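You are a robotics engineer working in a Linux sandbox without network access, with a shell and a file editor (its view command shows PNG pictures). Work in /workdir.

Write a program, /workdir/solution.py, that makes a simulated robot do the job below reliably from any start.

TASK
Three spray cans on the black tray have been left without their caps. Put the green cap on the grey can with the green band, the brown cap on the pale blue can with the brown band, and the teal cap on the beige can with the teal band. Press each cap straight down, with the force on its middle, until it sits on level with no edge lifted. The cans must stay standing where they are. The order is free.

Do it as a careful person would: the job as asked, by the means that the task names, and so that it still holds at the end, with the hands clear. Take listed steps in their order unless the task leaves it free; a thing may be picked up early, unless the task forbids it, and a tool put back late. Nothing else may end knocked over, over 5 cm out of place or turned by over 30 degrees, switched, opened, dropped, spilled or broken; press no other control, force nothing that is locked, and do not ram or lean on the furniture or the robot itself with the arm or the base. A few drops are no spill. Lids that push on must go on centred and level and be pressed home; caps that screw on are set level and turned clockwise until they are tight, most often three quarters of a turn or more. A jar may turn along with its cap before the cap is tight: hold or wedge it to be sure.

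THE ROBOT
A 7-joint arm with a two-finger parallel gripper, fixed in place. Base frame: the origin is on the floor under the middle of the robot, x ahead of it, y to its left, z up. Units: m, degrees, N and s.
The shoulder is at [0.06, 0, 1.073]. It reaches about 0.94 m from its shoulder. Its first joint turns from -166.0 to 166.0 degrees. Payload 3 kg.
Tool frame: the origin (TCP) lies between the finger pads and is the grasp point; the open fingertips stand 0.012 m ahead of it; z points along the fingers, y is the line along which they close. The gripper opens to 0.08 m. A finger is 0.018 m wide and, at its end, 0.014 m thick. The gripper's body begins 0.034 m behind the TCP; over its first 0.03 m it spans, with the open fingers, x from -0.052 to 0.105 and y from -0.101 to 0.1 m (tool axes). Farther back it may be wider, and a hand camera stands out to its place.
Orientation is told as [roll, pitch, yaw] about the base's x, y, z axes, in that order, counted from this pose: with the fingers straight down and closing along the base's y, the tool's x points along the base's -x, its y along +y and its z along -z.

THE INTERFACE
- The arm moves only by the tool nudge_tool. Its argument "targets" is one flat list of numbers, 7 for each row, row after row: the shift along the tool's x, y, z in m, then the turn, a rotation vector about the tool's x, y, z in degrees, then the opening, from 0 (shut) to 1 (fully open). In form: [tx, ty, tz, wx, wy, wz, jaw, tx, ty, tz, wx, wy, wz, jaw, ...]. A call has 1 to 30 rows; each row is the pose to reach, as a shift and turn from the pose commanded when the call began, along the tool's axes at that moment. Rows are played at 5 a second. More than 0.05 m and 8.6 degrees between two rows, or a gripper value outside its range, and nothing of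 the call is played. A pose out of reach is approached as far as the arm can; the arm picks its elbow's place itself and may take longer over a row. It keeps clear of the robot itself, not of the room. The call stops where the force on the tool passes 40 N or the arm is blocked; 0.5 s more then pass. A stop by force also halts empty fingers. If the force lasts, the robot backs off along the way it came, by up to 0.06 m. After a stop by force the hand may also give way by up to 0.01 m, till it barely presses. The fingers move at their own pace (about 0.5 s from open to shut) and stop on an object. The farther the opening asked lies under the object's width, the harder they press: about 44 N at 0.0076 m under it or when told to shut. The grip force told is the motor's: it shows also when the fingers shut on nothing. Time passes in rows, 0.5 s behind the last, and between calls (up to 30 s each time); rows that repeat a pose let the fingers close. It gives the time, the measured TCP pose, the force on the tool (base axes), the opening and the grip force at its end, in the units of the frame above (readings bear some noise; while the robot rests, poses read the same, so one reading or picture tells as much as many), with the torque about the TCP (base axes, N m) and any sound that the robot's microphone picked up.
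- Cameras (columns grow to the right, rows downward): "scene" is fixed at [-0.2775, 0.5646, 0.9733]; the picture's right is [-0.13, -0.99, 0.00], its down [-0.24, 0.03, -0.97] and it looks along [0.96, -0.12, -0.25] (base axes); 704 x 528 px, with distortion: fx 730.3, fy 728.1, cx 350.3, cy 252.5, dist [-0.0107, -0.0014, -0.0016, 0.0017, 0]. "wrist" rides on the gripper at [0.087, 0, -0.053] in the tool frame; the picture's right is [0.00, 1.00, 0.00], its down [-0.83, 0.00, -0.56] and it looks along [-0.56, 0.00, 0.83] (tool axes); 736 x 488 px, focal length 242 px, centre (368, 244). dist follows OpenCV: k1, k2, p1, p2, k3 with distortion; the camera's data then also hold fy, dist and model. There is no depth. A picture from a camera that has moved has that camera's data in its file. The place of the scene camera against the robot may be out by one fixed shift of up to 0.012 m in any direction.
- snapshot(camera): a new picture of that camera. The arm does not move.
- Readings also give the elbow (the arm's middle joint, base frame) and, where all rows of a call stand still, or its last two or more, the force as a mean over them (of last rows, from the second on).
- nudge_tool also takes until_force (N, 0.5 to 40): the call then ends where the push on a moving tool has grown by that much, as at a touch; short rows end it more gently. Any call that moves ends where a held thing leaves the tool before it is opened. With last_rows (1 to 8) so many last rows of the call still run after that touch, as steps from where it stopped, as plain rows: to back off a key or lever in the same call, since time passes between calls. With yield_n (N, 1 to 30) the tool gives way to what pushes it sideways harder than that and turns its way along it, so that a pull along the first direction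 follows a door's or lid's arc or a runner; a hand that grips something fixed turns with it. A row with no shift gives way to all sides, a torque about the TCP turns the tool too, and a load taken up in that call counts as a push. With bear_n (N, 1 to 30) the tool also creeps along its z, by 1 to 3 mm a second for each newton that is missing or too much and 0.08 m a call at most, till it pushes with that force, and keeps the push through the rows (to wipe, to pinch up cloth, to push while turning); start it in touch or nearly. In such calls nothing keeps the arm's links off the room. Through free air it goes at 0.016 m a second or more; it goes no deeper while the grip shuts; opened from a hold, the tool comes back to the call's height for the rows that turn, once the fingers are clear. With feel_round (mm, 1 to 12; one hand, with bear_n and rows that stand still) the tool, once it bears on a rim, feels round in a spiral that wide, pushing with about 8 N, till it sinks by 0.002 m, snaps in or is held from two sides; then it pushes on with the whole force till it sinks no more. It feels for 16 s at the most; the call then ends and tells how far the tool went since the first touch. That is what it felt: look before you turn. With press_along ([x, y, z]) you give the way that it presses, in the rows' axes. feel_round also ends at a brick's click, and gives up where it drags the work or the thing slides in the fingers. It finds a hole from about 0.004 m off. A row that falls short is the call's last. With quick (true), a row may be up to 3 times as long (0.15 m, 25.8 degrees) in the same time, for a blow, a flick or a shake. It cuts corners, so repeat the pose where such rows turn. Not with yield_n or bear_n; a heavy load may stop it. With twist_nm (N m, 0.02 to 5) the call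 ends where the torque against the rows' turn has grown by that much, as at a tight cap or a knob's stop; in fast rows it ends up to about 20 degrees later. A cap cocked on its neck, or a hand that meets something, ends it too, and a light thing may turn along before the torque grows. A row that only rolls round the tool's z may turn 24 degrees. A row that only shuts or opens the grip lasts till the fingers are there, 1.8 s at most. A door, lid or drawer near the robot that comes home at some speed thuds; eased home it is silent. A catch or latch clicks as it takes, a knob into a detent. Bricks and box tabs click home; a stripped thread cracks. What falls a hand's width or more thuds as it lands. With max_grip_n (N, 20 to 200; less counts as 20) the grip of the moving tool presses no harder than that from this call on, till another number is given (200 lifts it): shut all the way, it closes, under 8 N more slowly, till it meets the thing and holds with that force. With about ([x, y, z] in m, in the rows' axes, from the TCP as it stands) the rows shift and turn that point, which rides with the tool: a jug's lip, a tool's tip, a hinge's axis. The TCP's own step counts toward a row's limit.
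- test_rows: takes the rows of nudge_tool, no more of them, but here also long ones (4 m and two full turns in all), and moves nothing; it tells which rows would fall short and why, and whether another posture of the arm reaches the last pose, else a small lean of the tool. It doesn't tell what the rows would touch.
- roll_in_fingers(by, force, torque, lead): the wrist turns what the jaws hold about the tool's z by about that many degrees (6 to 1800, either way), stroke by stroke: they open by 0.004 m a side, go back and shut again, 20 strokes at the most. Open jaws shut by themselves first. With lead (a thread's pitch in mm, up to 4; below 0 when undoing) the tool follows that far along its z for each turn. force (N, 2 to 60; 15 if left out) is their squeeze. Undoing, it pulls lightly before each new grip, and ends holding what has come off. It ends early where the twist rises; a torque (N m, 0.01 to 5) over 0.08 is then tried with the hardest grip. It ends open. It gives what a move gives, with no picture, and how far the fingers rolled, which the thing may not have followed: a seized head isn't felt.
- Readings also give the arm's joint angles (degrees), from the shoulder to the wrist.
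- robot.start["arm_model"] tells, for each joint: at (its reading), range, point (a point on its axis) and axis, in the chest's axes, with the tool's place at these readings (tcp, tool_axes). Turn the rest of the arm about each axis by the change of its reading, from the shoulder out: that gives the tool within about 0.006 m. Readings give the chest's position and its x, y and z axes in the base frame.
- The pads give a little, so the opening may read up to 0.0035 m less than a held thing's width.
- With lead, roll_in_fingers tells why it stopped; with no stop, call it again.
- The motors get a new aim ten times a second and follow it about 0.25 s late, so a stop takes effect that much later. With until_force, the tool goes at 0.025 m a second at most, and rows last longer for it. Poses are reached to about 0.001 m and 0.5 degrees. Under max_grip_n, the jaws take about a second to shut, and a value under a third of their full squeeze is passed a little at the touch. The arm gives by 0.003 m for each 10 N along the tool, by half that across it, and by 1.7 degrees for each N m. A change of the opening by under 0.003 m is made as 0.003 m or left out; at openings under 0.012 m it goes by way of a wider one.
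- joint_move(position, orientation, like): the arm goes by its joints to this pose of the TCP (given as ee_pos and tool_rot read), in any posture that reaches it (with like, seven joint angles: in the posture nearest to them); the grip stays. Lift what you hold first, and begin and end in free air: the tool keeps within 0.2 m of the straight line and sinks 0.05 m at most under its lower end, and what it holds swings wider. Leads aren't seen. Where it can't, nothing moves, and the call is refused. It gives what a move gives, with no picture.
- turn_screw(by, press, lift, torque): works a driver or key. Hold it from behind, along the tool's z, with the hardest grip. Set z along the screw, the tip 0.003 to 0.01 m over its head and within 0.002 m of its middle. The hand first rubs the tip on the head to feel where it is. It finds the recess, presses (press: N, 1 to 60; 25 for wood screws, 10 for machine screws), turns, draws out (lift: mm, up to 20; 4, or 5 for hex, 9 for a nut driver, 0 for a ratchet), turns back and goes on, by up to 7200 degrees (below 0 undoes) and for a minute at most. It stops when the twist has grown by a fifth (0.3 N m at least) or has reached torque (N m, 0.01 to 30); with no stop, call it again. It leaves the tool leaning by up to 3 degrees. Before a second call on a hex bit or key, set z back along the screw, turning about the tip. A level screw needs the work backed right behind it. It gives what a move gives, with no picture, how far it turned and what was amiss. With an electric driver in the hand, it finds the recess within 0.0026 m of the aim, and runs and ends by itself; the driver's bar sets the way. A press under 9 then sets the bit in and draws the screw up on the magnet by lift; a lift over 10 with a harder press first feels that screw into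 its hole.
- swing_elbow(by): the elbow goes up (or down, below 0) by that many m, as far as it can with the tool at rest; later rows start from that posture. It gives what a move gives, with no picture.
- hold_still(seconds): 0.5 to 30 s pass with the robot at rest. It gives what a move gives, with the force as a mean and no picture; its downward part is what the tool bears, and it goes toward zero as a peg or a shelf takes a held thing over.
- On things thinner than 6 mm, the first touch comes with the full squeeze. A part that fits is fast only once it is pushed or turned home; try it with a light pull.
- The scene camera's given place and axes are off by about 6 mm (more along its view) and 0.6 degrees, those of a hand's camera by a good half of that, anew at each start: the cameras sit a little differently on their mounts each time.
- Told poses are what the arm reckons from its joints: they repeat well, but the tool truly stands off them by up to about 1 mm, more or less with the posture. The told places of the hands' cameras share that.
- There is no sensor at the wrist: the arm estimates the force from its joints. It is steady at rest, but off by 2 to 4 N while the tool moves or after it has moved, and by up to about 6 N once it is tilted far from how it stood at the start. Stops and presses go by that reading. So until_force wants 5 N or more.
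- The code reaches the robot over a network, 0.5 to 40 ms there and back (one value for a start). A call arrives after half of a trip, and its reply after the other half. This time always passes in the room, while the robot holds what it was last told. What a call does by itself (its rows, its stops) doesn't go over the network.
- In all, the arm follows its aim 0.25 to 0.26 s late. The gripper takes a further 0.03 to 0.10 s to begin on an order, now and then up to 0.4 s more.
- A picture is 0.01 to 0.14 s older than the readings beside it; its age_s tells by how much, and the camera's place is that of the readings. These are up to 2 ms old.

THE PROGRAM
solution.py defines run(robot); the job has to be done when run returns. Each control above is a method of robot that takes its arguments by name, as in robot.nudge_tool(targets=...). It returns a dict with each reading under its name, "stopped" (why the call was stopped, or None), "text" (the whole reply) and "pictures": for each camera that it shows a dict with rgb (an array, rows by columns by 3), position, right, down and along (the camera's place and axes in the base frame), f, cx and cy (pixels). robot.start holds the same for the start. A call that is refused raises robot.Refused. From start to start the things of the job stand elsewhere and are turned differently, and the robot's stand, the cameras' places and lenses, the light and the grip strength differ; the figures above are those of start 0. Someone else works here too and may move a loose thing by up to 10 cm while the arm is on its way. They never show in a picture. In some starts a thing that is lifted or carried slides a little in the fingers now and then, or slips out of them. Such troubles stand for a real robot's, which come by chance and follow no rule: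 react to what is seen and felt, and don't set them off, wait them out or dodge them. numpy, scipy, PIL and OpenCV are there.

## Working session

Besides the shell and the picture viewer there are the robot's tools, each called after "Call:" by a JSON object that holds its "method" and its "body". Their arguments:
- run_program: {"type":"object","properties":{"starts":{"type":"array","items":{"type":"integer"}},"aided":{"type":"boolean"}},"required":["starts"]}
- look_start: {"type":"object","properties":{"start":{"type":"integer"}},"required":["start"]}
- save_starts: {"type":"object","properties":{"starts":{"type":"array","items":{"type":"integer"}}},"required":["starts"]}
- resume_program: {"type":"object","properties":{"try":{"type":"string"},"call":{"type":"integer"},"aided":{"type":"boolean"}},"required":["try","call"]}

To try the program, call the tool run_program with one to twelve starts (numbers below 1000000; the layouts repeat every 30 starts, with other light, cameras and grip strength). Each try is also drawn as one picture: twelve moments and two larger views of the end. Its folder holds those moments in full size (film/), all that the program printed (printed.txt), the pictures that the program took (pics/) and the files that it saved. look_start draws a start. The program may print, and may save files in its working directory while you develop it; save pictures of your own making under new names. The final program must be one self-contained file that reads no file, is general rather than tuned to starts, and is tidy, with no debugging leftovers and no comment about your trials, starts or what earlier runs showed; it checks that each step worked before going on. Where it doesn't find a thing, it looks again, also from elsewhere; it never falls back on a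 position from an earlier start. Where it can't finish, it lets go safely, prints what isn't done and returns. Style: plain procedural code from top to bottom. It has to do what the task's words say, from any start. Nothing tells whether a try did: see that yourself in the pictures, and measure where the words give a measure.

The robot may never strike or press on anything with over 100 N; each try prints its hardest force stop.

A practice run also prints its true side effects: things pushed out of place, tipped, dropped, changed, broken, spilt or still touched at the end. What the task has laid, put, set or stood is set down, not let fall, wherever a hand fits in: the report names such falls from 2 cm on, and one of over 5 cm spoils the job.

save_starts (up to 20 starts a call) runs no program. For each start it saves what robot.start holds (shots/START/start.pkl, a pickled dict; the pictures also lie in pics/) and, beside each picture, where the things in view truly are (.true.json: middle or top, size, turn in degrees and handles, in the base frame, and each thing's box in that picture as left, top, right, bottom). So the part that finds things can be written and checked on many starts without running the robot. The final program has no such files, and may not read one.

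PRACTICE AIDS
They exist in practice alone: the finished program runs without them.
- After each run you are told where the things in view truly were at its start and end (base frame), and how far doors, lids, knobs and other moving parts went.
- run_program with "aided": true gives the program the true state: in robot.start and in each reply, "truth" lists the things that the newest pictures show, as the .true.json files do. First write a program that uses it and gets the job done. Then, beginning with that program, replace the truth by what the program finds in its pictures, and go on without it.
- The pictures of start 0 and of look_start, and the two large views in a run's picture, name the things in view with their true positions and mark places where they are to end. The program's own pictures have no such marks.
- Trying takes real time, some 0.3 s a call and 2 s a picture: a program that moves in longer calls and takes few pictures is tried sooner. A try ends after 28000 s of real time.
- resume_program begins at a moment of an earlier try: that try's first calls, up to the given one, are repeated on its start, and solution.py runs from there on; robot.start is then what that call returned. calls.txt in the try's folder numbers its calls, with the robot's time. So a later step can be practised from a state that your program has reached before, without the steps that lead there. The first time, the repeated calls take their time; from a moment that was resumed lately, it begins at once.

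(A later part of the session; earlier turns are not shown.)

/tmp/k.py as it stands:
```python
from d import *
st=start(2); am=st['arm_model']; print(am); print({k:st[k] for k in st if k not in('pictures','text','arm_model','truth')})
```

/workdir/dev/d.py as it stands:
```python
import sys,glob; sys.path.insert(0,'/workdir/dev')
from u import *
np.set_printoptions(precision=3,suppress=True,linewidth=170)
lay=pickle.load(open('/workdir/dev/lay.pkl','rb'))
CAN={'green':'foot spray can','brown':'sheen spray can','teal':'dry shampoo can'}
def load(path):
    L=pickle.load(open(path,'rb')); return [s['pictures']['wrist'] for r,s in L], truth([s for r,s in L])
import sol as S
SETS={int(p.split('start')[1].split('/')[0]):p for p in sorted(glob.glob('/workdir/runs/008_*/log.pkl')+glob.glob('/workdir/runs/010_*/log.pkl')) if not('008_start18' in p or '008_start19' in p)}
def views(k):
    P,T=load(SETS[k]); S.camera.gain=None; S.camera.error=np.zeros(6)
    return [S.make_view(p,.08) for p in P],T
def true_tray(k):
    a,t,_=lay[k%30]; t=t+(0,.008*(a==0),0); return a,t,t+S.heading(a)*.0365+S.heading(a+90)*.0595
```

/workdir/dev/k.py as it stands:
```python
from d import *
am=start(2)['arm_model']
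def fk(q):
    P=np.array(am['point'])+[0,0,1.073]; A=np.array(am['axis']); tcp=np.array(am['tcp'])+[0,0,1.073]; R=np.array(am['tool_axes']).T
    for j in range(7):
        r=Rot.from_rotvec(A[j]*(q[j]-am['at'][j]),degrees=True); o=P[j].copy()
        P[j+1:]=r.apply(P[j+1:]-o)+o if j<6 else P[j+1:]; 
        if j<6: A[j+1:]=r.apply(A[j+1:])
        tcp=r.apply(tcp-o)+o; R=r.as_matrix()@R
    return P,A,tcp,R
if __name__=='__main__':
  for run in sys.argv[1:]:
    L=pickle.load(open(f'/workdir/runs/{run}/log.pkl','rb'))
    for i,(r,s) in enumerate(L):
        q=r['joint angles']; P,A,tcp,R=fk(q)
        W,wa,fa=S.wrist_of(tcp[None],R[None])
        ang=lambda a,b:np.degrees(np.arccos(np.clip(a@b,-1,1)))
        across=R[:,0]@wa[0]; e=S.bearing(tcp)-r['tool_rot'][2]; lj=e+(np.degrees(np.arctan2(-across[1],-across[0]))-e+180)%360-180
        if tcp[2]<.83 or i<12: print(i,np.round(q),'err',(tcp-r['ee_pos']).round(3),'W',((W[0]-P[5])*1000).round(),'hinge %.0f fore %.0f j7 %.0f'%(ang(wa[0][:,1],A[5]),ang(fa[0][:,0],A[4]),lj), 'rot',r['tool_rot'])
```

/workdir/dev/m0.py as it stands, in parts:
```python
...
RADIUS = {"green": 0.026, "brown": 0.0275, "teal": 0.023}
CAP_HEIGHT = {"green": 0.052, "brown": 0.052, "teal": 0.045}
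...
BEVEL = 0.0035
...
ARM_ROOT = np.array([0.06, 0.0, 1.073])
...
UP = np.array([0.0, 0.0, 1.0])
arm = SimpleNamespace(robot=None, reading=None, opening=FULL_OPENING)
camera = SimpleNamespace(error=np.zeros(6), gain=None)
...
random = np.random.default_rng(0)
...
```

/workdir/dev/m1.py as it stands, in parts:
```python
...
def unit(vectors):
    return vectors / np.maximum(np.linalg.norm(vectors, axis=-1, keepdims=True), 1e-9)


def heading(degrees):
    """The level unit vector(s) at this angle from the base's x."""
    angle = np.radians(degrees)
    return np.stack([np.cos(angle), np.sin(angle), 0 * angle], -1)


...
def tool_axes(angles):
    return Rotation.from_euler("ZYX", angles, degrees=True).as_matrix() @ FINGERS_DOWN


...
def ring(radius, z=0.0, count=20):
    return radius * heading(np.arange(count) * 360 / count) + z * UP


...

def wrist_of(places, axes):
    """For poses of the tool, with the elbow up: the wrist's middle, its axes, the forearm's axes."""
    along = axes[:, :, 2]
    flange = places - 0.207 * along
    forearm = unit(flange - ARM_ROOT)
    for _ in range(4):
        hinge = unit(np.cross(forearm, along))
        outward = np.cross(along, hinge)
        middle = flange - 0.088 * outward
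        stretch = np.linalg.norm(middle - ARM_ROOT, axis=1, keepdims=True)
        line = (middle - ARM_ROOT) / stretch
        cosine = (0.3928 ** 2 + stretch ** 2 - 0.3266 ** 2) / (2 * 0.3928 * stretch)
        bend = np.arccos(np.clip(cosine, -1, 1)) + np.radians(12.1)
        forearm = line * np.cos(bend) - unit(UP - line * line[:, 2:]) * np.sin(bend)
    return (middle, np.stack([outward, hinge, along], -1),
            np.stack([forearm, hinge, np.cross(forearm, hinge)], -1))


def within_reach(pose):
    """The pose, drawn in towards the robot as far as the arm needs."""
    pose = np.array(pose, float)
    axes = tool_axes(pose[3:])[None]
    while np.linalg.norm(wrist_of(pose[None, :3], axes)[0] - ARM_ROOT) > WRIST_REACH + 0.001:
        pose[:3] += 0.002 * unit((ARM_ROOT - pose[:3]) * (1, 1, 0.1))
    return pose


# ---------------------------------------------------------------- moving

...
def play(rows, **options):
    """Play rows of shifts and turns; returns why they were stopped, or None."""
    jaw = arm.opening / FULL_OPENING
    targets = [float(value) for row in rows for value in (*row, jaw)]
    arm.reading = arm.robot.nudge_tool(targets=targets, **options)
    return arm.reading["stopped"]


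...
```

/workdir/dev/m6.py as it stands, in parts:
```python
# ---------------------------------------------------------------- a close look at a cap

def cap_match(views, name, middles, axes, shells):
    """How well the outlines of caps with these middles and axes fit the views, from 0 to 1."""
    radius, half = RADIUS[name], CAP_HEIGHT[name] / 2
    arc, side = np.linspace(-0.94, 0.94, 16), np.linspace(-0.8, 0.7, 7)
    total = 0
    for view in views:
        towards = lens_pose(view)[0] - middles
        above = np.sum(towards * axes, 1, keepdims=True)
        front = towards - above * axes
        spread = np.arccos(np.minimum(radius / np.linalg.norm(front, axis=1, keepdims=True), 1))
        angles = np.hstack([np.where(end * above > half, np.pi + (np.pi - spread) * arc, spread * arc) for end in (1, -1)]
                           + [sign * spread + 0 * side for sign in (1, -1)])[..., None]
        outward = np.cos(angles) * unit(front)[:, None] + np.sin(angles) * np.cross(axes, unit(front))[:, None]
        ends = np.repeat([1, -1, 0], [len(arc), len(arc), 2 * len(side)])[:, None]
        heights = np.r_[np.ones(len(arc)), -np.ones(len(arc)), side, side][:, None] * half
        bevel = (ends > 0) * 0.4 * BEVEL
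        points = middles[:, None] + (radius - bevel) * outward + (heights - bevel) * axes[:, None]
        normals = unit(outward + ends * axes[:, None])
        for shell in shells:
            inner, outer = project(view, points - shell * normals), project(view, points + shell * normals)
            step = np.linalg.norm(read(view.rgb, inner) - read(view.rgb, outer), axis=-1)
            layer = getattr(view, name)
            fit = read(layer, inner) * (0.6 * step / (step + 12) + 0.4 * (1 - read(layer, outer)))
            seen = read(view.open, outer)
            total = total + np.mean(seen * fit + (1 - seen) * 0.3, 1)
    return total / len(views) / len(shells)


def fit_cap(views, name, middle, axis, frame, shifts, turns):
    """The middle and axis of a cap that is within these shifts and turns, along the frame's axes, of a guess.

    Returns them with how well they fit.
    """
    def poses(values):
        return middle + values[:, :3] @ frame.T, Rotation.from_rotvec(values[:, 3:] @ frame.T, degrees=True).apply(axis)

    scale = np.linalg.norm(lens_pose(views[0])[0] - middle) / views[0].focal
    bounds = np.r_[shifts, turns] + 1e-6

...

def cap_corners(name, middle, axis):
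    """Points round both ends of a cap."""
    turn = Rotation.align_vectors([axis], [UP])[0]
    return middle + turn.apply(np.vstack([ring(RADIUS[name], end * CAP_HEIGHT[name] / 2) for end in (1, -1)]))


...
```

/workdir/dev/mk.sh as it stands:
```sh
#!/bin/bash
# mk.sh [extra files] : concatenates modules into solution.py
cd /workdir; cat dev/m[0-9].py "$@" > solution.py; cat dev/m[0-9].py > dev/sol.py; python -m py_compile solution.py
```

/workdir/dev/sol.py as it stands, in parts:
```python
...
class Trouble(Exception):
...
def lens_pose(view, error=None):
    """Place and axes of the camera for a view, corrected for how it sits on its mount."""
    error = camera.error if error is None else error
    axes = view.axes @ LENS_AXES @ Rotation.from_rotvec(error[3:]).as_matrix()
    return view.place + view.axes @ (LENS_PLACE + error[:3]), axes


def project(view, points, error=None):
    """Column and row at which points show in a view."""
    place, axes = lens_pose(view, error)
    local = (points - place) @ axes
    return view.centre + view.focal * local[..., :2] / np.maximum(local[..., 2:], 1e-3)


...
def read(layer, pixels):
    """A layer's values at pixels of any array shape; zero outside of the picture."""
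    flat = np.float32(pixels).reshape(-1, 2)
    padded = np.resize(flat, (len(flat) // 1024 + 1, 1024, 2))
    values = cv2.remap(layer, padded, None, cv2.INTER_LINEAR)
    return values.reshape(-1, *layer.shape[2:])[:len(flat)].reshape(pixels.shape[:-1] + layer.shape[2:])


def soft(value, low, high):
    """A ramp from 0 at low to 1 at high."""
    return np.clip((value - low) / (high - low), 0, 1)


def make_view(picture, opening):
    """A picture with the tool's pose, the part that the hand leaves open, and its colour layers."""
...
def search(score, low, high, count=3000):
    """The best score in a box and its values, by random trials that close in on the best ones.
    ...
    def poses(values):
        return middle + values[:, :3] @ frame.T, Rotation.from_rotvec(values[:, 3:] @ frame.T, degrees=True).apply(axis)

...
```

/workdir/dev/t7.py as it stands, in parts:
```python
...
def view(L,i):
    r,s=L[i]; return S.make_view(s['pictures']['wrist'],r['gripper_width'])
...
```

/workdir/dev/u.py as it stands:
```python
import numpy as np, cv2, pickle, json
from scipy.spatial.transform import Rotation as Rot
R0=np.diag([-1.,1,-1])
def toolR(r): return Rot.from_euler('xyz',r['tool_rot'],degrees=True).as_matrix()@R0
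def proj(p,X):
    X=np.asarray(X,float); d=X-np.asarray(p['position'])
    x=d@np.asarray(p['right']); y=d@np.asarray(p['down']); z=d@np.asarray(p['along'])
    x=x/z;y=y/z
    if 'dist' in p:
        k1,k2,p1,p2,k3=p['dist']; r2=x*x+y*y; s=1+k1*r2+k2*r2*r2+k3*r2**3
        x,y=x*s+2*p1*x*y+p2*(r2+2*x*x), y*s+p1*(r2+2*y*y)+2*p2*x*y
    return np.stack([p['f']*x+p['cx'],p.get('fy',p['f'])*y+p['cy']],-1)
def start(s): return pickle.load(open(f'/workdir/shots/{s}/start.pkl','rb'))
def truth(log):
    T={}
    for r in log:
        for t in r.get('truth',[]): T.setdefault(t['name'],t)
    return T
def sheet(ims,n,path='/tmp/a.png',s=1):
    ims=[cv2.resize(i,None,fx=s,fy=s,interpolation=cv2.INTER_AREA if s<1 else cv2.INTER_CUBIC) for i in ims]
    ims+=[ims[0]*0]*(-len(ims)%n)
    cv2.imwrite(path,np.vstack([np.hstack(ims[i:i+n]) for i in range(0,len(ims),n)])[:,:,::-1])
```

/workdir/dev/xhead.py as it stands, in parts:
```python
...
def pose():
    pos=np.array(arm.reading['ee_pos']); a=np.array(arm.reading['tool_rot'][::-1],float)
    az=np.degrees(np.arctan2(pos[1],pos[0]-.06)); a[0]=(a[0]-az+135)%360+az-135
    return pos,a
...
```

```bash
cd /workdir; cat runs/007_start9/calls.txt | tail -22; sed -n 20,34p runs/007_start9/printed.txt | cut -c1-200; tail -40 runs/007_start9/solution.py; cat dev/xhead.py
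```

```text
25 33.1 s nudge_tool
26 33.2 s snapshot
27 34.5 s nudge_tool
28 34.5 s snapshot
29 36.5 s nudge_tool
30 36.5 s snapshot
31 37.8 s nudge_tool
32 39.9 s nudge_tool
33 41.2 s nudge_tool
34 42.3 s nudge_tool
35 42.3 s snapshot
36 43.5 s nudge_tool
37 43.5 s snapshot
38 45.2 s nudge_tool
39 47.1 s nudge_tool
40 47.2 s snapshot
41 48.5 s nudge_tool
42 50.0 s nudge_tool
43 51.8 s nudge_tool
44 54.7 s nudge_tool
45 56.5 s nudge_tool
46 56.5 s snapshot
drag [0.4111, 0.5431, 0.6239] [-0.1, 0.5, 174.6] F [2.5, -0.8, 6.5] T [0.04, -0.04, 0.06] w 0.0 17.8 None []
     dry shampoo can cap [0.424, 0.542, 0.589] 1 [0.566, 0.612] 45.0
drag [0.4059, 0.543, 0.6237] [0.1, 0.0, 175.3] F [3.6, -1.0, 10.4] T [-0.09, 0.03, 0.11] w 0.0 17.9 None []
     dry shampoo can cap [0.419, 0.542, 0.589] 0 [0.566, 0.611] 45.0
     dry shampoo can cap [0.417, 0.541, 0.588] 0 [0.566, 0.611] 45.0
None [0.4387, 0.5396, 0.624] [0.1, 0.0, 174.8] F [-1.0, 0.1, -0.9] T [0.03, 0.03, 0.11] w 0.0 17.0 stopped in row 8: the force on the tool changed by as much as was asked; the commanded pose now lies 
rest [0.4385, 0.5392, 0.6239] [0.0, 0.0, 174.8] F [-1.6, 0.1, 2.3] T [0.1, 0.05, 0.09] w 0.0 18.0 None []
off 0.012
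drag [0.444, 0.5399, 0.6245] [-0.1, 0.0, 175.3] F [-1.6, -1.4, 7.1] T [-0.16, 0.23, -0.06] w 0.0 17.8 None []
     dry shampoo can cap [0.42, 0.541, 0.591] 6 [0.565, 0.617] 46.0
drag [0.4506, 0.5396, 0.6247] [-0.1, 0.0, 174.8] F [-0.5, -1.4, 11.2] T [-0.01, 0.08, 0.15] w 0.0 17.2 None []
     dry shampoo can cap [0.424, 0.542, 0.593] 15 [0.563, 0.623] 46.0
     dry shampoo can cap [0.415, 0.54, 0.588] 0 [0.566, 0.611] 45.0
None [0.3897, 0.5189, 0.8094] [-0.2, -0.1, 135.1] F [-1.0, -0.5, -0.9] T [0.03, -0.08, 0.22] w 0.0 17.2 stopped in row 6: the held thing left the tool; the commanded pose is now the measured one ['hea
     dry shampoo can cap [0.397, 0.525, 0.588] 0 [0.566, 0.611] 6.0
    way=[(p0+(p-p0)*k/n,ori(A.e+(e-A.e)*k/n)) for k in range(1,n+1)]
    way+=way[-1:]*hold
    for i in range(0,len(way),20):
        p0,Ra=pose(); rows=[]
        for q,R in way[i:i+20]: rows+=[*(Ra.T@(q-p0)),*Rot.from_matrix(Ra.T@R).as_rotvec(degrees=True),A.jaw]
        A.r=A.robot.nudge_tool(targets=[float(x) for x in rows],**kw)
        if A.r['stopped']: break
    A.e=e
    if tag or A.r['stopped']: show(tag)
def snap(cam='wrist',*names):
    s=A.robot.snapshot(camera=cam); A.log.append((A.r,s)); pickle.dump(A.log,open('log.pkl','wb'))
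    for t in s.get('truth',[]):
        if t['name'] in names: print('    ',t['name'],t['centre'],t.get('tilt'),t.get('foot_top_z'),t.get('yaw'))
    return s
def tr(n='dry shampoo can cap'):
    s=snap('wrist',n); return np.array([t['centre'] for t in s['truth'] if t['name']==n][0])*[1,1,0]+[0,0,.611]
def run(robot):
    init(robot); up=np.array([0,0,1.]); u=np.array([1,1,0])/2**.5
    cap=np.array([.428,.541,.611]); e=[175,0,0]
    x=-ori(e)[:,0]; y=ori(e)[:,1]
    go(pose()[0]*[1,1,0]+up*.92); go(cap+up*.22,e,jaw=0,max_grip_n=20)
    for off,sg in ((-.014,1),(-.004,-1),(.004,1),(.012,-1)):
        d=x*sg; q=cap+d*(off+.009)
        go(q+up*.022,step=.015); go(q+up*.005,step=.002,until_force=5); p=pose()[0]-up*.002; go(p,hold=3,tag='rest')
        print('off',off)
        for k in (1,2): 
            go(p+d*.005*k,step=.003,tag='drag'); tr()
        go(p,step=.003) if [t['tilt'] for t in A.log[-1][1]['truth'] if t['name']=='dry shampoo can cap'][0]>3 else None
        go(pose()[0]+up*.02,step=.004); cap=tr()
    go(jaw=.06/.08,hold=3); go(cap-up*.005,step=.01); go(jaw=0,hold=5); go(cap+up*.2,step=.02)
    can=np.array([.332,.469,.706]); go(can+up*.1,[45,0,0]); c=tr(); o=(c-pose()[0])*[1,1,0]; print('in hand',o)
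    for dx,tilt in ((.003,0),(.006,0),(0,5)):
        print('seat',dx,tilt)
        q=can-o+u*(dx-.04*np.radians(tilt)*0)
        go(q+up*.075,[45,tilt,0],step=.01); go(q+up*.035,step=.003,until_force=5,tag='touch'); snap('wrist','dry shampoo can cap','dry shampoo can')
        go(pose()[0]-up*.002,hold=2,tag='lean'); snap('wrist','dry shampoo can cap','dry shampoo can')
        if tilt==0: go(q+up*.08,step=.005); tr()
    go(pose()[0]+up*.002); go(jaw=.06/.08,hold=3); go(pose()[0]+up*.035,step=.01); tr()
    go(can+up*.075,[45,0,0],jaw=0,hold=4); go(can+up*.04,step=.003,until_force=6,tag='touch')
    go(hold=10,bear_n=30,tag='bear'); go(pose()[0]+up*.04,step=.005,tag='up'); tr()
import numpy as np, pickle, time
from types import SimpleNamespace
from scipy.spatial.transform import Rotation
DOWN=np.diag([-1.,1,-1])
arm=SimpleNamespace()
def rotation(a): return Rotation.from_euler('ZYX',a,degrees=True).as_matrix()@DOWN
def pose():
    pos=np.array(arm.reading['ee_pos']); a=np.array(arm.reading['tool_rot'][::-1],float)
    az=np.degrees(np.arctan2(pos[1],pos[0]-.06)); a[0]=(a[0]-az+135)%360+az-135
    return pos,a
def play(rows,**kw):
    arm.reading=arm.robot.nudge_tool(targets=[float(x) for r in rows for x in (*r,arm.jaw)],**kw); return arm.reading['stopped']
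def move(pos,ang=None,step=.04,**kw):
    while True:
        p,a=pose(); R=rotation(a); dp=np.array(pos)-p; da=0*a if ang is None else np.array(ang)-a
        n=int(max(np.linalg.norm(dp)/step,abs(da).sum()/8))+1
        rows=[[*(R.T@dp*k/n),*Rotation.from_matrix(R.T@rotation(a+da*k/n)).as_rotvec(degrees=True)] for k in range(1,min(n,30)+1)]
        s=play(rows,**kw)
        if s or n<=30: return s
def shift(d,step=.02,**kw):
    d=rotation(pose()[1]).T@np.array(d,float); n=min(int(np.linalg.norm(d)/step)+1,30)
    return play([[*(d*k/n),0,0,0] for k in range(1,n+1)],**kw)
def jaws(w,**kw):
    arm.jaw=w/.08; return play([[0]*6]*3,**kw)
def show(tag):
    r=arm.reading; print(tag,r['ee_pos'],'F',r['force'],'T',r['torque'],'w',r['gripper_width'],(r['stopped'] or '')[:30],[l for l in r['text'].split('\n') if 'heard' in l or 'felt' in l])
LOG=[]
def snap(*names):
    s=arm.robot.snapshot(camera='wrist'); LOG.append((arm.reading,s)); pickle.dump(LOG,open('log.pkl','wb'))
    for t in s.get('truth',[]):
        arm.T[t['name']]=t
        if t['name'] in names: print('    ',t['name'],t['centre'],t.get('tilt'),t.get('foot_top_z'))
def init(robot):
    arm.robot=robot; arm.reading=robot.start; arm.jaw=1; arm.T={t['name']:t for t in robot.start.get('truth',[])}
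```

```bash
cd /workdir/dev; cp -r /workdir/dev /workdir/dev_old1 2>/dev/null; python - <<'E'
s=open('m1.py').read()
a=s.index('def wrist_of'); b=s.index('# ---------------------------------------------------------------- moving')
new='''def arm_posture(poses):
    """The arm with its elbow up, for poses that also give the last joint's angle.

    Returns the tool's axes, the wrist's middle, the wrist's and the forearm's axes, the joint angles,
    and by how many degrees the elbow is swung aside (180 where there is no such posture).
    """
    axes, last = tool_axes(poses[:, 3:6]), np.radians(poses[:, 6:])
    along = axes[:, :, 2]
    outward = np.sin(last) * axes[:, :, 1] - np.cos(last) * axes[:, :, 0]
    hinge = np.cross(outward, along)
    wrist = poses[:, :3] - 0.207 * along - 0.088 * outward

    stretch = np.linalg.norm(wrist - ARM_ROOT, axis=1, keepdims=True)
    line = (wrist - ARM_ROOT) / stretch
    side = unit(np.cross(UP, line))
    over = np.cross(line, side)
    upper, lower = (np.arccos(np.clip((near ** 2 + stretch ** 2 - far ** 2) / (2 * near * stretch), -1, 1)) + kink
                    for near, far, kink in ((0.3266, 0.3928, 0.2554), (0.3928, 0.3266, 0.2116)))
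    sine = dot(line, hinge) / np.tan(lower) / np.hypot(dot(over, hinge), dot(side, hinge))
    swing = np.arcsin(np.clip(sine, -1, 1)) - np.arctan2(dot(over, hinge), dot(side, hinge))
    elbow = np.cos(swing) * over + np.sin(swing) * side
    upper_arm = line * np.cos(upper) + elbow * np.sin(upper)
    forearm = line * np.cos(lower) - elbow * np.sin(lower)

    first, fourth = unit(np.cross(UP, upper_arm)), np.cross(elbow, line)
    joints = [turn_between(a, b, axis) for a, b, axis in (
        (np.array([0, 1, 0]), first, UP), (UP, upper_arm, first), (first, fourth, upper_arm),
        (upper_arm, forearm, fourth), (fourth, hinge, forearm), (forearm, along, hinge))]
    return SimpleNamespace(
        axes=axes, wrist=wrist, stretch=stretch[:, 0], joints=np.hstack(joints + [poses[:, 6:]]),
        wrist_axes=np.stack([outward, hinge, along], -1),
        forearm_axes=np.stack([forearm, hinge, np.cross(forearm, hinge)], -1),
        swing=np.where(abs(sine) < 0.95, abs(np.degrees(swing)), 180)[:, 0])


'''
s=s[:a]+new+s[s.index('def within_reach'):]
s=s.replace('''def heading(degrees):''','''def dot(first, second):
    return np.sum(first * second, axis=-1, keepdims=True)


def turn_between(first, second, axis):
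    """The angle about an axis from one vector to another."""
    return np.degrees(np.arctan2(dot(np.cross(first, second), axis), dot(first, second)))


def heading(degrees):''')
open('m1.py','w').write(s)
E
./mk.sh; cat > t9.py <<'E'
from d import *
import k
for run in ('011_start32','011_start38'):
    L=pickle.load(open(f'/workdir/runs/{run}/log.pkl','rb')); E=[]
    for i,(r,s) in enumerate(L):
        q=np.array(r['joint angles']); P,A,tcp,R=k.fk(q); e=Rot.from_matrix(R@S.FINGERS_DOWN).as_euler('ZYX',degrees=True)
        p=S.arm_posture(np.r_[tcp,e,q[6]][None]); E.append(np.r_[p.joints[0]-q,p.swing])
    E=np.array(E); print(abs(E).max(0), np.median(abs(E),0)); print([ (i,E[i].round().tolist()) for i in range(len(E)) if abs(E[i,:7]).max()>3][:4])
L=pickle.load(open('/workdir/runs/011_start32/log.pkl','rb'))
from scipy.spatial import cKDTree
btn=np.array([.446,.450,0])+np.vstack([S.ring(.0065,.737),S.ring(.003,.737)])
for i,z in ((14,.640),(14,.635),(14,.630),(14,.624),(27,.609)):
    r=L[i][0]; pose=np.r_[r['ee_pos'][:2],z,r['tool_rot'][::-1],r['joint angles'][6]-1]; p=S.arm_posture(pose[None])
    for nm,pts,o,ax in (('hand',S.HAND,pose[:3],p.axes[0]),('wrist',S.WRIST,p.wrist[0],p.wrist_axes[0]),('fore',S.FOREARM,p.wrist[0],p.forearm_axes[0])):
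        W=o+pts@ax.T; d,j=cKDTree(W).query(btn); print(i,z,nm,(d.min()*1000).round(1),pts[j[d.argmin()]].round(3),((btn[d.argmin()]-o)@ax).round(3),end=' | ') if d.min()<.04 else None
    print()
E
python t9.py
```

```text
[180.059  24.597 180.063   0.061   0.025   0.03    0.     40.444] [ 0.018  0.02   0.022  0.024  0.016  0.011  0.    11.587]
[(0, [-180.0, 24.0, 180.0, -0.0, 0.0, 0.0, 0.0, 0.0]), (1, [-180.0, 25.0, 180.0, -0.0, 0.0, 0.0, 0.0, 4.0])]
[180.06   24.207 180.063   0.066   0.024   0.026   0.     34.724] [0.018 0.017 0.019 0.027 0.015 0.008 0.    7.564]
[(0, [-180.0, 24.0, -180.0, 0.0, 0.0, 0.0, 0.0, 3.0]), (1, [-180.0, 24.0, 180.0, -0.0, 0.0, 0.0, 0.0, 1.0])]
14 0.64 wrist 5.3 [-0.012 -0.056  0.038] [-0.014 -0.06   0.041] | 
14 0.635 wrist 1.4 [-0.02  -0.056  0.034] [-0.021 -0.057  0.035] | 
14 0.63 wrist 3.7 [-0.024 -0.056  0.032] [-0.021 -0.056  0.03 ] | 
14 0.624 wrist 5.1 [-0.016 -0.056  0.018] [-0.017 -0.058  0.023] | 
27 0.609 wrist 2.3 [-0.    -0.056  0.013] [-0.002 -0.057  0.012] | 
```

```bash
cd /workdir
cat > dev/x3.py <<'E'

import pickle
def run(robot):
    arm.robot, arm.reading = robot, robot.start
    R=[]
    play([[0,0,-.03*k,0,0,0] for k in range(1,7)])
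    for yaw,pitch,d in ((50,-25,-35),(50,-25,10),(0,0,30),(100,10,-30)):
        pose=np.array([.78,.1,1.09,yaw,pitch,0,8-yaw+d]); p=arm_posture(pose[None]); t=arm.reading['time_s']
        try: arm.reading=robot.joint_move(position=pose[:3].tolist(),orientation=pose[5:2:-1].tolist(),like=p.joints[0].tolist())
        except robot.Refused as e: print('refused',e); continue
        print('want',p.joints[0].round(1),p.swing.round(),'dt',arm.reading['time_s']-t); print(arm.reading['joint angles'],arm.reading['ee_pos'],arm.reading['tool_rot'],arm.reading['stopped'])
        R.append(arm.reading['joint angles'])
        for k,kw in ((-.08,{}),(-.08,dict(until_force=8)),(-.07,dict(until_force=8)),(0,{}),(.23,{})):
            play([[*(tool_axes(pose[3:6]).T@[0,0,k])*(i+1)/8,0,0,0] for i in range(8)],**kw); print('  ',arm.reading['joint angles'],arm.reading['ee_pos']); R.append(arm.reading['joint angles'])
    print(arm.reading['text']); pickle.dump(R,open('q.pkl','wb'))
E
cat dev/m0.py dev/m1.py dev/x3.py > solution.py
```

```text
(no output)
```

Call:
{"method": "run_program", "body": {"starts": [38], "aided": true}}

```text
start 38: the program ran to its end; ended at 72 s after 25 calls; force stops 0; side effects: none; picture: runs/012_start38/film.png
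truly, at the start (base frame, m): foot spray can middle [0.677, 0.283, 0.649], turned 20.0 degrees; sheen spray can middle [0.643, 0.045, 0.644], turned 39.0 degrees; dry shampoo can middle [0.673, 0.2, 0.643], turned 138.0 degrees; sheen spray can button middle [0.643, 0.045, 0.73], slid to -0.0 (shut 0.0, open 0.003); dry shampoo can button middle [0.673, 0.2, 0.727], slid to -0.0 (shut 0.0, open 0.003); foot spray can button middle [0.677, 0.283, 0.74], slid to -0.0 (shut 0.0, open 0.003); toothbrush middle [0.714, 0.314, 0.664], turned -33.0 degrees; toothbrush middle [0.701, 0.345, 0.664], turned -105.0 degrees; toothbrush middle [0.746, 0.316, 0.664], turned 40.0 degrees; dental floss box middle [0.603, 0.332, 0.583], turned 2.0 degrees; toothbrush middle [0.726, 0.366, 0.664], turned -176.0 degrees
truly, at the end (base frame, m): foot spray can middle [0.677, 0.283, 0.649], turned 20.0 degrees; sheen spray can middle [0.643, 0.045, 0.644], turned 39.0 degrees; dry shampoo can middle [0.673, 0.2, 0.643], turned 138.0 degrees; body oil spray spray button middle [0.921, 0.099, 0.764], slid to -0.0 (shut 0.0, open 0.005); leave-in spray spray button middle [0.936, 0.047, 0.759], slid to -0.0 (shut 0.0, open 0.005); sun lotion bottle flip lid middle [0.879, 0.202, 0.747], turned to -0.0 degrees (shut 0.0, open 150.0); foam cleanser bottle pump middle [0.875, 0.145, 0.731], slid to -0.0 (shut 0.0, open 0.014); sheen spray can button middle [0.643, 0.045, 0.73], slid to -0.0 (shut 0.0, open 0.003); dry shampoo can button middle [0.673, 0.2, 0.727], slid to -0.0 (shut 0.0, open 0.003); setting spray can cap middle [0.87, 0.256, 0.719], turned -40.0 degrees; foot spray can button middle [0.677, 0.283, 0.74], slid to -0.0 (shut 0.0, open 0.003); face mist bottle spray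 button middle [0.812, 0.345, 0.724], slid to -0.0 (shut 0.0, open 0.005)
truly, parts that move: sheen spray can button slides from 0 (shut) to 3 (open) mm: -0 at the start, -0 to -0 on the way, -0 at the end; dry shampoo can button slides from 0 (shut) to 3 (open) mm: -0 at the start, -0 to -0 on the way, -0 at the end; foot spray can button slides from 0 (shut) to 3 (open) mm: -0 at the start, -0 to -0 on the way, -0 at the end; body oil spray spray button slides from 0 (shut) to 5 (open) mm: -0 at the start, -0 to -0 on the way, -0 at the end; leave-in spray spray button slides from 0 (shut) to 5 (open) mm: -0 at the start, -0 to -0 on the way, -0 at the end; sun lotion bottle flip lid turns from 0 (shut) to 150 (open) degrees: -0 at the start, -0 to -0 on the way, -0 at the end; foam cleanser bottle pump slides from 0 (shut) to 14 (open) mm: -0 at the start, -0 to -0 on the way, -0 at the end; face mist bottle spray button slides from 0 (shut) to 5 (open) mm: -0 at the start, -0 to -0 on the way, -0 at the end
96
[55.2, 44.9, -72.3, 87.1, 67.9, 72.6, -76.2] [0.7796, 0.1002, 1.0905] [0.3, -25.1, 50.1] None
   [54.2, 48.6, -67.3, 91.9, 73.0, 66.2, -81.4] [0.7802, 0.1, 1.0098]
   [51.7, 53.4, -61.6, 93.7, 78.9, 61.0, -86.3] [0.78, 0.0994, 0.9301]
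   [49.1, 58.6, -56.4, 93.2, 84.6, 56.6, -90.6] [0.7795, 0.0998, 0.8598]
   [49.1, 58.6, -56.4, 93.2, 84.6, 56.6, -90.5] [0.7795, 0.0997, 0.86]
   [55.5, 44.9, -72.4, 87.4, 67.9, 72.1, -76.3] [0.7799, 0.0999, 1.0907]
want [-44.5  38.6  63.1  91.2 -22.1  50.6 -32. ] [35.] dt 4.5
[-43.7, 37.9, 61.9, 91.0, -20.9, 50.8, -32.4] [0.7799, 0.0999, 1.0903] [0.1, -24.7, 49.8] None
   [-41.3, 41.8, 56.8, 96.0, -23.9, 41.9, -32.1] [0.7805, 0.1001, 1.0101]
   [-38.5, 47.8, 51.7, 98.1, -29.2, 34.3, -30.7] [0.7796, 0.1001, 0.9295]
   [-34.5, 53.5, 45.9, 97.1, -31.9, 28.4, -30.5] [0.7802, 0.0999, 0.8599]
   [-34.5, 53.5, 45.9, 97.1, -31.9, 28.4, -30.5] [0.7802, 0.0998, 0.8601]
   [-43.2, 37.4, 61.2, 91.0, -20.1, 50.5, -32.9] [0.7802, 0.1003, 1.0899]
want [-28.4  80.6 110.5  60.  -90.  112.5  38. ] [180.] dt 2.299999999999997
[-30.1, 76.9, 104.8, 61.6, -85.2, 109.1, 34.3] [0.7804, 0.0997, 1.0903] [-0.1, -0.1, -0.3] None
   [-34.9, 83.0, 101.3, 70.9, -87.1, 103.0, 37.2] [0.7796, 0.1003, 1.01]
   [-37.7, 83.4, 91.0, 75.6, -84.0, 92.7, 38.3] [0.7802, 0.0998, 0.9302]
   [-37.5, 82.8, 81.1, 76.9, -81.1, 83.2, 38.4] [0.7798, 0.1004, 0.8597]
   [-37.5, 82.8, 81.2, 76.9, -81.1, 83.2, 38.4] [0.7798, 0.1002, 0.8598]
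   [-31.6, 68.0, 91.8, 62.2, -71.2, 101.6, 32.9] [0.7802, 0.0995, 1.0897]
want [  45.5   86.6 -118.3   61.    90.   112.  -122. ] [180.] dt 6.699999999999996
[47.7, 83.0, -112.1, 62.4, 84.4, 108.2, -118.5] [0.7803, 0.0995, 1.0895] [-0.1, 10.1, 99.8] None
   [54.1, 82.9, -99.6, 71.6, 77.4, 96.4, -119.6] [0.78, 0.0998, 1.0095]
   [56.5, 83.0, -89.3, 76.2, 74.4, 85.9, -119.3] [0.7799, 0.1002, 0.9302]
   [56.3, 84.2, -81.3, 77.3, 73.5, 77.9, -118.5] [0.7798, 0.0997, 0.8595]
   [56.3, 84.1, -81.3, 77.3, 73.5, 77.9, -118.5] [0.7799, 0.0998, 0.8599]
   [51.1, 68.6, -91.5, 63.5, 62.1, 96.3, -115.6] [0.7799, 0.1006, 1.0893]
time_s: 71.8
ee_pos: [0.7799, 0.1006, 1.0893]
tool_rot: [0.0, 10.0, 99.8]
force: [0.5, -0.3, -0.9]
torque: [0.12, -0.06, 0.1]
gripper_width: 0.0801
grasp_force: 0.0
joint angles: [51.1, 68.6, -91.5, 63.5, 62.1, 96.3, -115.6]
elbow: [0.309, 0.1761, 1.1899]
joints allow a turn about the tool's z of: [230.0, -100.0]
chest position: [0.0001, 0.0, 1.073]
chest axes: [[1.0, 0.0, -0.0001], [0.0, 1.0, -0.0001], [0.0001, 0.0001, 1.0]]
```

```bash
cd /workdir/dev; cat > t10.py <<'E'
from d import *
import k
def pose_of(q):
    P,A,tcp,R=k.fk(q); return np.r_[tcp,Rot.from_matrix(R@S.FINGERS_DOWN).as_euler('ZYX',degrees=True),q[6]]
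def sim(q,dz):
    q=np.array(q,float)
    for _ in range(20):
        P,A,tcp,R=k.fk(q); J=np.r_[np.cross(A,tcp-P).T,A.T]; q+=np.degrees(np.linalg.pinv(J)@[0,0,dz/20,0,0,0])
    return q
def rep(a,b):
    pa,pb=pose_of(a),pose_of(b); s=S.arm_posture(np.array([pa,pb]))
    print('dz %.2f q7 %.0f->%.1f pinv %.1f | swing %.1f->%.1f | q3 %.0f->%.0f pinv %.0f'%(pb[2]-pa[2],a[6],b[6],sim(a,pb[2]-pa[2])[6],*s.swing,a[2],b[2],sim(a,pb[2]-pa[2])[2]))
R=pickle.load(open('/workdir/runs/012_start38/q.pkl','rb'))
for i in (0,6): rep(R[i],R[i+3])
for run,prs in (('011_start32',((12,13),(12,14),(25,27),(27,28))),('011_start38',((12,14),(20,22),(40,42),(53,55),(66,68),(79,81),(92,94)))):
    L=pickle.load(open(f'/workdir/runs/{run}/log.pkl','rb'))
    for a,b in prs: rep(L[a][0]['joint angles'],L[b][0]['joint angles'])
E
python t10.py
```

```text
dz -0.23 q7 -76->-90.6 pinv -90.5 | swing 45.2->180.0 | q3 -72->-56 pinv -57
dz -0.23 q7 -32->-30.5 pinv -30.1 | swing 34.4->35.4 | q3 62->46 pinv 46
dz -0.11 q7 -54->-58.8 pinv -58.1 | swing 9.0->12.2 | q3 12->13 pinv 14
dz -0.20 q7 -54->-59.7 pinv -60.3 | swing 9.0->14.9 | q3 12->14 pinv 14
dz -0.20 q7 -70->-77.7 pinv -78.4 | swing 4.7->11.8 | q3 6->11 pinv 11
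dz 0.20 q7 -78->-70.5 pinv -70.2 | swing 11.8->3.8 | q3 11->5 pinv 7
dz -0.20 q7 -57->-62.9 pinv -63.2 | swing 4.1->9.4 | q3 6->9 pinv 9
dz -0.21 q7 13->13.2 pinv 12.3 | swing 4.9->5.1 | q3 -8->-5 pinv -5
dz -0.20 q7 -74->-75.0 pinv -76.2 | swing 3.6->1.3 | q3 -5->-1 pinv -2
dz -0.20 q7 -78->-79.3 pinv -80.5 | swing 1.3->1.1 | q3 -2->1 pinv 0
dz -0.20 q7 -79->-80.6 pinv -81.7 | swing 8.9->6.5 | q3 -12->-6 pinv -8
dz -0.20 q7 -83->-83.7 pinv -85.3 | swing 12.5->10.0 | q3 -16->-10 pinv -11
dz -0.20 q7 -85->-87.3 pinv -87.4 | swing 12.7->11.7 | q3 -16->-11 pinv -12
```

```bash
cd /workdir/dev
python - <<'E'
s=open('m6.py').read()
b=s.index('def cap_corners')
new='''# ---------------------------------------------------------------- a close look at a cap

def cap_match(view, name, middles, axes, width):
    """How well caps with these middles and axes fit a view, by their edges and their colour, from 0 to 1."""
    radius, half = RADIUS[name], CAP_HEIGHT[name] / 2
    middles, axes = middles[:, None], axes[:, None]
    towards = lens_pose(view)[0] - middles
    front = towards - dot(towards, axes) * axes
    spread = np.arccos(np.minimum(radius / np.linalg.norm(front, axis=-1, keepdims=True), 1))

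    def around(angles):
        return np.cos(angles) * unit(front) + np.sin(angles) * np.cross(axes, unit(front))

    def facing(offsets, normals):
        return dot(unit(towards - offsets), normals)[..., 0]

    # The three circles, each between two faces, and the two sides.
    outward = around(np.linspace(0, 2 * np.pi, 28, endpoint=False)[:, None])
    slope, edges = unit(outward + axes), []
    for size, height, faces in ((radius, -half, (-axes, outward)), (radius, half - BEVEL, (outward, slope)),
                                (radius - BEVEL, half, (slope, axes))):
        offsets = size * outward + height * axes
        shown = sum(soft(facing(offsets, face), -0.03, 0.03) for face in faces)
        edges.append((offsets, np.cross(axes, outward), np.interp(shown, (0, 1, 2), (0, 1, 0.6))))
    for side in (1, -1):
        offsets = radius * around(side * spread) + np.linspace(-0.85, 0.65, 7)[:, None] * half * axes
        edges.append((offsets, axes + 0 * offsets, np.ones(offsets.shape[:2])))
    offsets, tangents, weights = (np.hstack(part) for part in zip(*edges))
    pixels = project(view, middles + offsets)
    across = width * unit(project(view, middles + offsets + 0.001 * tangents) - pixels)[..., ::-1] * (1, -1)
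    step = np.linalg.norm(read(view.rgb, pixels + across) - read(view.rgb, pixels - across), axis=-1)
    edge = np.sum(weights * step / (step + 8 + 2 * width), 1) / weights.sum(1)

    # Points on the wall and on the top.
    wall = around(spread * np.tile(np.linspace(-0.7, 0.7, 5), 3)[:, None])
    lid = outward[:, ::3]
    offsets = np.hstack([radius * wall + np.repeat([-0.8, -0.1, 0.6], 5)[:, None] * half * axes,
                         0.7 * radius * lid + half * axes])
    weights = soft(facing(offsets, np.hstack([wall, axes + 0 * lid])), 0.2, 0.6) + 1e-3
    colour = np.sum(weights * read(getattr(view, name), project(view, middles + offsets)), 1) / weights.sum(1)
    return edge * (0.2 + 0.8 * colour)


def fit_cap(views, name, middle, axis, frame, shifts, turns):
    """The middle and axis of a cap that is within these shifts and turns, along the frame's axes, of a guess.

    Returns them with how well they fit.
    """
    bounds = np.r_[shifts, turns]
    free = np.diag(bounds)[bounds > 0]

    def poses(values):
        values = values @ free
        return middle + values[:, :3] @ frame.T, Rotation.from_rotvec(values[:, 3:] @ frame.T, degrees=True).apply(axis)

    def score(values, stride):
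        widths = (4,) if stride > 1 else (3, 1)
        matches = [cap_match(view, name, *poses(values), width) for view in views for width in widths]
        return np.mean(matches, 0) - 0.01 * np.sum(values ** 2, 1)

    quality, values = search(score, -np.ones(len(free)), np.ones(len(free)))
    middles, axes = poses(values[None])
    return middles[0], axes[0], quality


'''
open('m6.py','w').write(new+s[b:])
E
./mk.sh; cat > t11.py <<'E'
from d import *
import time,re
def sets():
    for p in sys.argv[1:]:
        L=pickle.load(open(f'/workdir/runs/{p}/log.pkl','rb')); S.camera.gain=None
        S.camera.error=np.array(eval(re.search(r'cam (\[.*?\])',open(f'/workdir/runs/{p}/trace.txt').read()).group(1)))/1000
        for i,(r,s) in enumerate(L):
            v=S.make_view(s['pictures']['wrist'],r['gripper_width']); T={t['name']:t for t in s['truth']}
            for n in S.NAMES:
                t=T.get(CAN[n]+' cap')
                if t and np.linalg.norm(t['centre']-v.place)<.07: yield p,i,r,v,n,t
rng=np.random.default_rng(1)
for p,i,r,v,n,t in sets():
    c=np.array(t['centre']); t0=time.time()
    if np.linalg.norm(c-v.place)<.03 and abs(r['gripper_width']-2*S.RADIUS[n])<.004:
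        if i>33 and 'start32' in p: continue
        o=[]
        for k in range(3):
            g=c+v.axes@(rng.uniform(-.006,.006,3)*(1,0,1)); a0=Rot.from_rotvec([0,-25+rng.uniform(-10,10) if n=='green' else rng.uniform(-15,15),0],degrees=True).apply([0,0,-1])
            m,a,q=S.fit_cap([v],n,g,v.axes@a0,v.axes,(.015,.002,.015),(0,30,0)); al=a@v.axes
            o.append('%s pitch %.1f tilt %.1f q%.2f'%((((m-c)@v.axes)*1000).round(1),np.degrees(np.arcsin(al[0])),np.degrees(np.arccos(a[2])),q))
        print(p,i,n,'held',t['tilt'],' | '.join(o))
    elif c[2]<.62:
        m,a,q=S.fit_cap([v],n,c+[.005,-.004,0],S.UP,np.eye(3),(.012,.012,0),(0,0,0)); print(p,i,n,'stand',((m-c)*1000).round(1),'q%.2f'%q)
    else:
        o=[]
        for k in range(3):
            m,a,q=S.fit_cap([v],n,c+rng.uniform(-.005,.005,3),S.UP,np.eye(3),(.015,.015,.008),(30,30,0)); o.append('%s tilt %.1f q%.2f'%(((m-c)*1000).round(1),np.degrees(np.arccos(a[2])),q))
        print(p,i,n,'oncan',t['tilt'],' | '.join(o),'%.1fs'%(time.time()-t0))
E
python t11.py 011_start32 011_start38
```

```text
011_start32 14 green stand [-0. -0.  0.] q0.65
011_start32 27 green stand [-0.2 -0.6  0. ] q0.67
011_start32 28 green held 0 [-1.3  0.1  3.2] pitch -14.0 tilt 17.0 q0.52 | [-1.7  0.1  6. ] pitch -3.2 tilt 27.8 q0.46 | [-2.   0.3  5.7] pitch -5.7 tilt 25.2 q0.47
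011_start32 29 green held 51 [10.  -1.5  5.2] pitch 28.0 tilt 8.1 q0.51 | [ 9.  -1.   6.4] pitch 28.2 tilt 8.3 q0.50 | [ 0.5 -0.7  2.2] pitch -14.6 tilt 34.6 q0.54
011_start32 30 green held 51 [7.8 0.3 6.9] pitch 28.1 tilt 8.1 q0.59 | [8.2 0.3 6.4] pitch 28.2 tilt 8.2 q0.59 | [ 4.8  0.  13.1] pitch 28.0 tilt 8.0 q0.55
011_start32 31 green held 56 [-12.3   0.1  -2. ] pitch 59.6 tilt 34.6 q0.48 | [ 8.2 -0.3  4.3] pitch 28.5 tilt 3.5 q0.48 | [8.  0.4 5.2] pitch 28.1 tilt 3.1 q0.48
011_start32 32 green held 51 [-2.5  0.   4.7] pitch -10.7 tilt 30.9 q0.46 | [ 7.6 -1.2  6.4] pitch 27.8 tilt 7.6 q0.46 | [10.1  0.2  1.4] pitch 28.3 tilt 8.1 q0.47
011_start32 33 green held 51 [ 8.6 -0.9  5.5] pitch 27.6 tilt 7.7 q0.50 | [ 7.4 -0.6  6.9] pitch 28.4 tilt 8.5 q0.48 | [ 8.4 -0.9  5.5] pitch 27.9 tilt 8.0 q0.50
011_start38 14 green stand [1.2 1.1 0. ] q0.64
011_start38 15 green held 0 [9.2 0.4 4.2] pitch 28.1 tilt 53.0 q0.52 | [-1.7  0.3  3.6] pitch -12.6 tilt 12.4 q0.53 | [9.5 0.3 4.1] pitch 27.8 tilt 52.7 q0.51
011_start38 16 green held 1 [8.8 0.1 2.9] pitch 28.4 tilt 54.4 q0.52 | [ 9.1 -0.2  3.1] pitch 27.3 tilt 53.2 q0.53 | [ 9.  -0.2  3. ] pitch 27.5 tilt 53.5 q0.53
011_start38 17 green held 2 [ 8.7 -0.1  3.5] pitch 27.8 tilt 50.7 q0.54 | [ 8.1 -0.3  4.1] pitch 28.0 tilt 50.9 q0.54 | [ 2.7 -0.4 -1.4] pitch 60.9 tilt 83.8 q0.57
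011_start38 22 teal stand [1.9 0.3 0. ] q0.72
011_start38 23 teal held 0 [-0.7  0.1 -0.8] pitch 0.0 tilt 0.5 q0.67 | [-0.9  0.1 -0.7] pitch 0.0 tilt 0.5 q0.67 | [-1.   0.1 -0.6] pitch 0.3 tilt 0.3 q0.67
011_start38 24 teal held 25 [ 0.2  0.7 -1.7] pitch 0.3 tilt 25.5 q0.61 | [ 0.3  0.8 -1.7] pitch 0.3 tilt 25.5 q0.61 | [ 0.1  0.9 -1.7] pitch 0.3 tilt 25.5 q0.61
011_start38 25 teal held 36 [ 0.5  0.8 -2.1] pitch 0.2 tilt 36.1 q0.63 | [ 0.2  0.9 -1.9] pitch 0.3 tilt 35.9 q0.63 | [ 0.4  0.8 -2. ] pitch 0.2 tilt 36.1 q0.63
011_start38 26 teal held 39 [ 0.3  0.6 -1.9] pitch 0.1 tilt 39.5 q0.67 | [ 0.3  0.5 -1.9] pitch 0.4 tilt 39.2 q0.67 | [ 0.4  0.6 -2. ] pitch 0.3 tilt 39.4 q0.67
011_start38 27 teal held 37 [ 0.4  1.2 -2.3] pitch 0.3 tilt 36.9 q0.63 | [ 0.5  1.3 -2.4] pitch 0.0 tilt 37.2 q0.63 | [ 0.4  1.1 -2.5] pitch 0.1 tilt 37.1 q0.63
011_start38 28 teal held 39 [ 0.7  0.7 -1.8] pitch 0.3 tilt 39.1 q0.63 | [ 0.3  0.6 -1.6] pitch 0.3 tilt 39.1 q0.63 | [ 0.7  0.5 -1.9] pitch 0.5 tilt 39.0 q0.62
011_start38 42 brown stand [0.8 1.4 0. ] q0.35
011_start38 55 brown stand [0.6 1.6 0. ] q0.34
011_start38 68 brown stand [0.7 1.8 0. ] q0.34
011_start38 81 brown stand [0.5 1.9 0. ] q0.33
011_start38 94 brown stand [0.6 1.8 0. ] q0.34
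```

```bash
cd /workdir/dev; sed -i 's/\[0,-25+rng/[0,25+rng/; s/<\.07: yield/<.09: yield/' t11.py; python t11.py 011_start32 011_start38 | grep -v "teal held"
```

```text
011_start32 14 green stand [-0. -0.  0.] q0.65
011_start32 27 green stand [-0.2 -0.6  0. ] q0.67
011_start32 28 green held 0 [ 0.2  0.6 -0.4] pitch -31.7 tilt 1.0 q0.75 | [ 0.3  0.4 -0.2] pitch -32.3 tilt 1.5 q0.75 | [ 0.5  0.3 -0.4] pitch -32.4 tilt 1.6 q0.75
011_start32 29 green held 51 [ 1.3 -0.8  0.3] pitch -32.4 tilt 52.4 q0.75 | [ 1.2 -0.7  0.2] pitch -32.0 tilt 52.0 q0.75 | [ 1.2 -0.9  0.2] pitch -32.0 tilt 52.0 q0.76
011_start32 30 green held 51 [0.2 0.7 0.2] pitch -32.2 tilt 52.2 q0.78 | [0.4 0.8 0.2] pitch -32.4 tilt 52.3 q0.78 | [0.5 0.7 0.1] pitch -32.4 tilt 52.4 q0.78
011_start32 31 green held 56 [-0.5  0.5  0.1] pitch -32.2 tilt 57.2 q0.75 | [-0.3  0.4 -0.2] pitch -31.7 tilt 56.7 q0.74 | [-0.6  0.4  0.3] pitch -32.7 tilt 57.7 q0.75
011_start32 32 green held 51 [-0.3  0.2 -0.1] pitch -31.9 tilt 52.1 q0.77 | [-0.2  0.1  0. ] pitch -32.3 tilt 52.5 q0.77 | [-0.4  0.1 -0. ] pitch -31.8 tilt 52.0 q0.77
011_start32 33 green held 51 [-0.2 -0.3  0.2] pitch -32.3 tilt 52.2 q0.74 | [-0.3 -0.3  0.1] pitch -32.1 tilt 52.0 q0.74 | [-0.  -0.1  0. ] pitch -32.1 tilt 52.0 q0.74
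011_start38 14 green stand [1.2 1.1 0. ] q0.64
011_start38 15 green held 0 [-1.   0.5  1. ] pitch -28.9 tilt 3.9 q0.75 | [-1.8  0.7  1.6] pitch -29.0 tilt 4.0 q0.74 | [-1.3  0.3  1.2] pitch -28.9 tilt 3.9 q0.75
011_start38 16 green held 1 [-1.6 -0.1  0.4] pitch -28.8 tilt 3.0 q0.76 | [-1.  -0.4  0. ] pitch -28.8 tilt 3.0 q0.77 | [-1.5 -0.1  0.2] pitch -28.7 tilt 2.8 q0.76
011_start38 17 green held 2 [-1.4 -0.3  0.3] pitch -28.9 tilt 5.9 q0.76 | [-1.3 -0.2  0.2] pitch -29.0 tilt 6.0 q0.76 | [-1.3 -0.1  0.3] pitch -28.9 tilt 6.0 q0.76
011_start38 18 green oncan 0 [1.2 0.7 2.7] tilt 0.9 q0.77 | [0.9 0.8 2.9] tilt 0.8 q0.78 | [1.  0.9 2.6] tilt 0.7 q0.78 0.5s
011_start38 22 teal stand [2.  0.3 0. ] q0.72
011_start38 29 teal oncan 27 [0.4 1.4 2.1] tilt 27.6 q0.74 | [0.5 1.1 1.9] tilt 27.8 q0.73 | [0.9 0.7 1.2] tilt 27.4 q0.74 0.5s
011_start38 42 brown stand [0.8 1.4 0. ] q0.35
011_start38 55 brown stand [0.7 1.6 0. ] q0.34
011_start38 68 brown stand [0.7 1.8 0. ] q0.34
011_start38 81 brown stand [0.6 1.9 0. ] q0.33
011_start38 94 brown stand [0.6 1.8 0. ] q0.34
```

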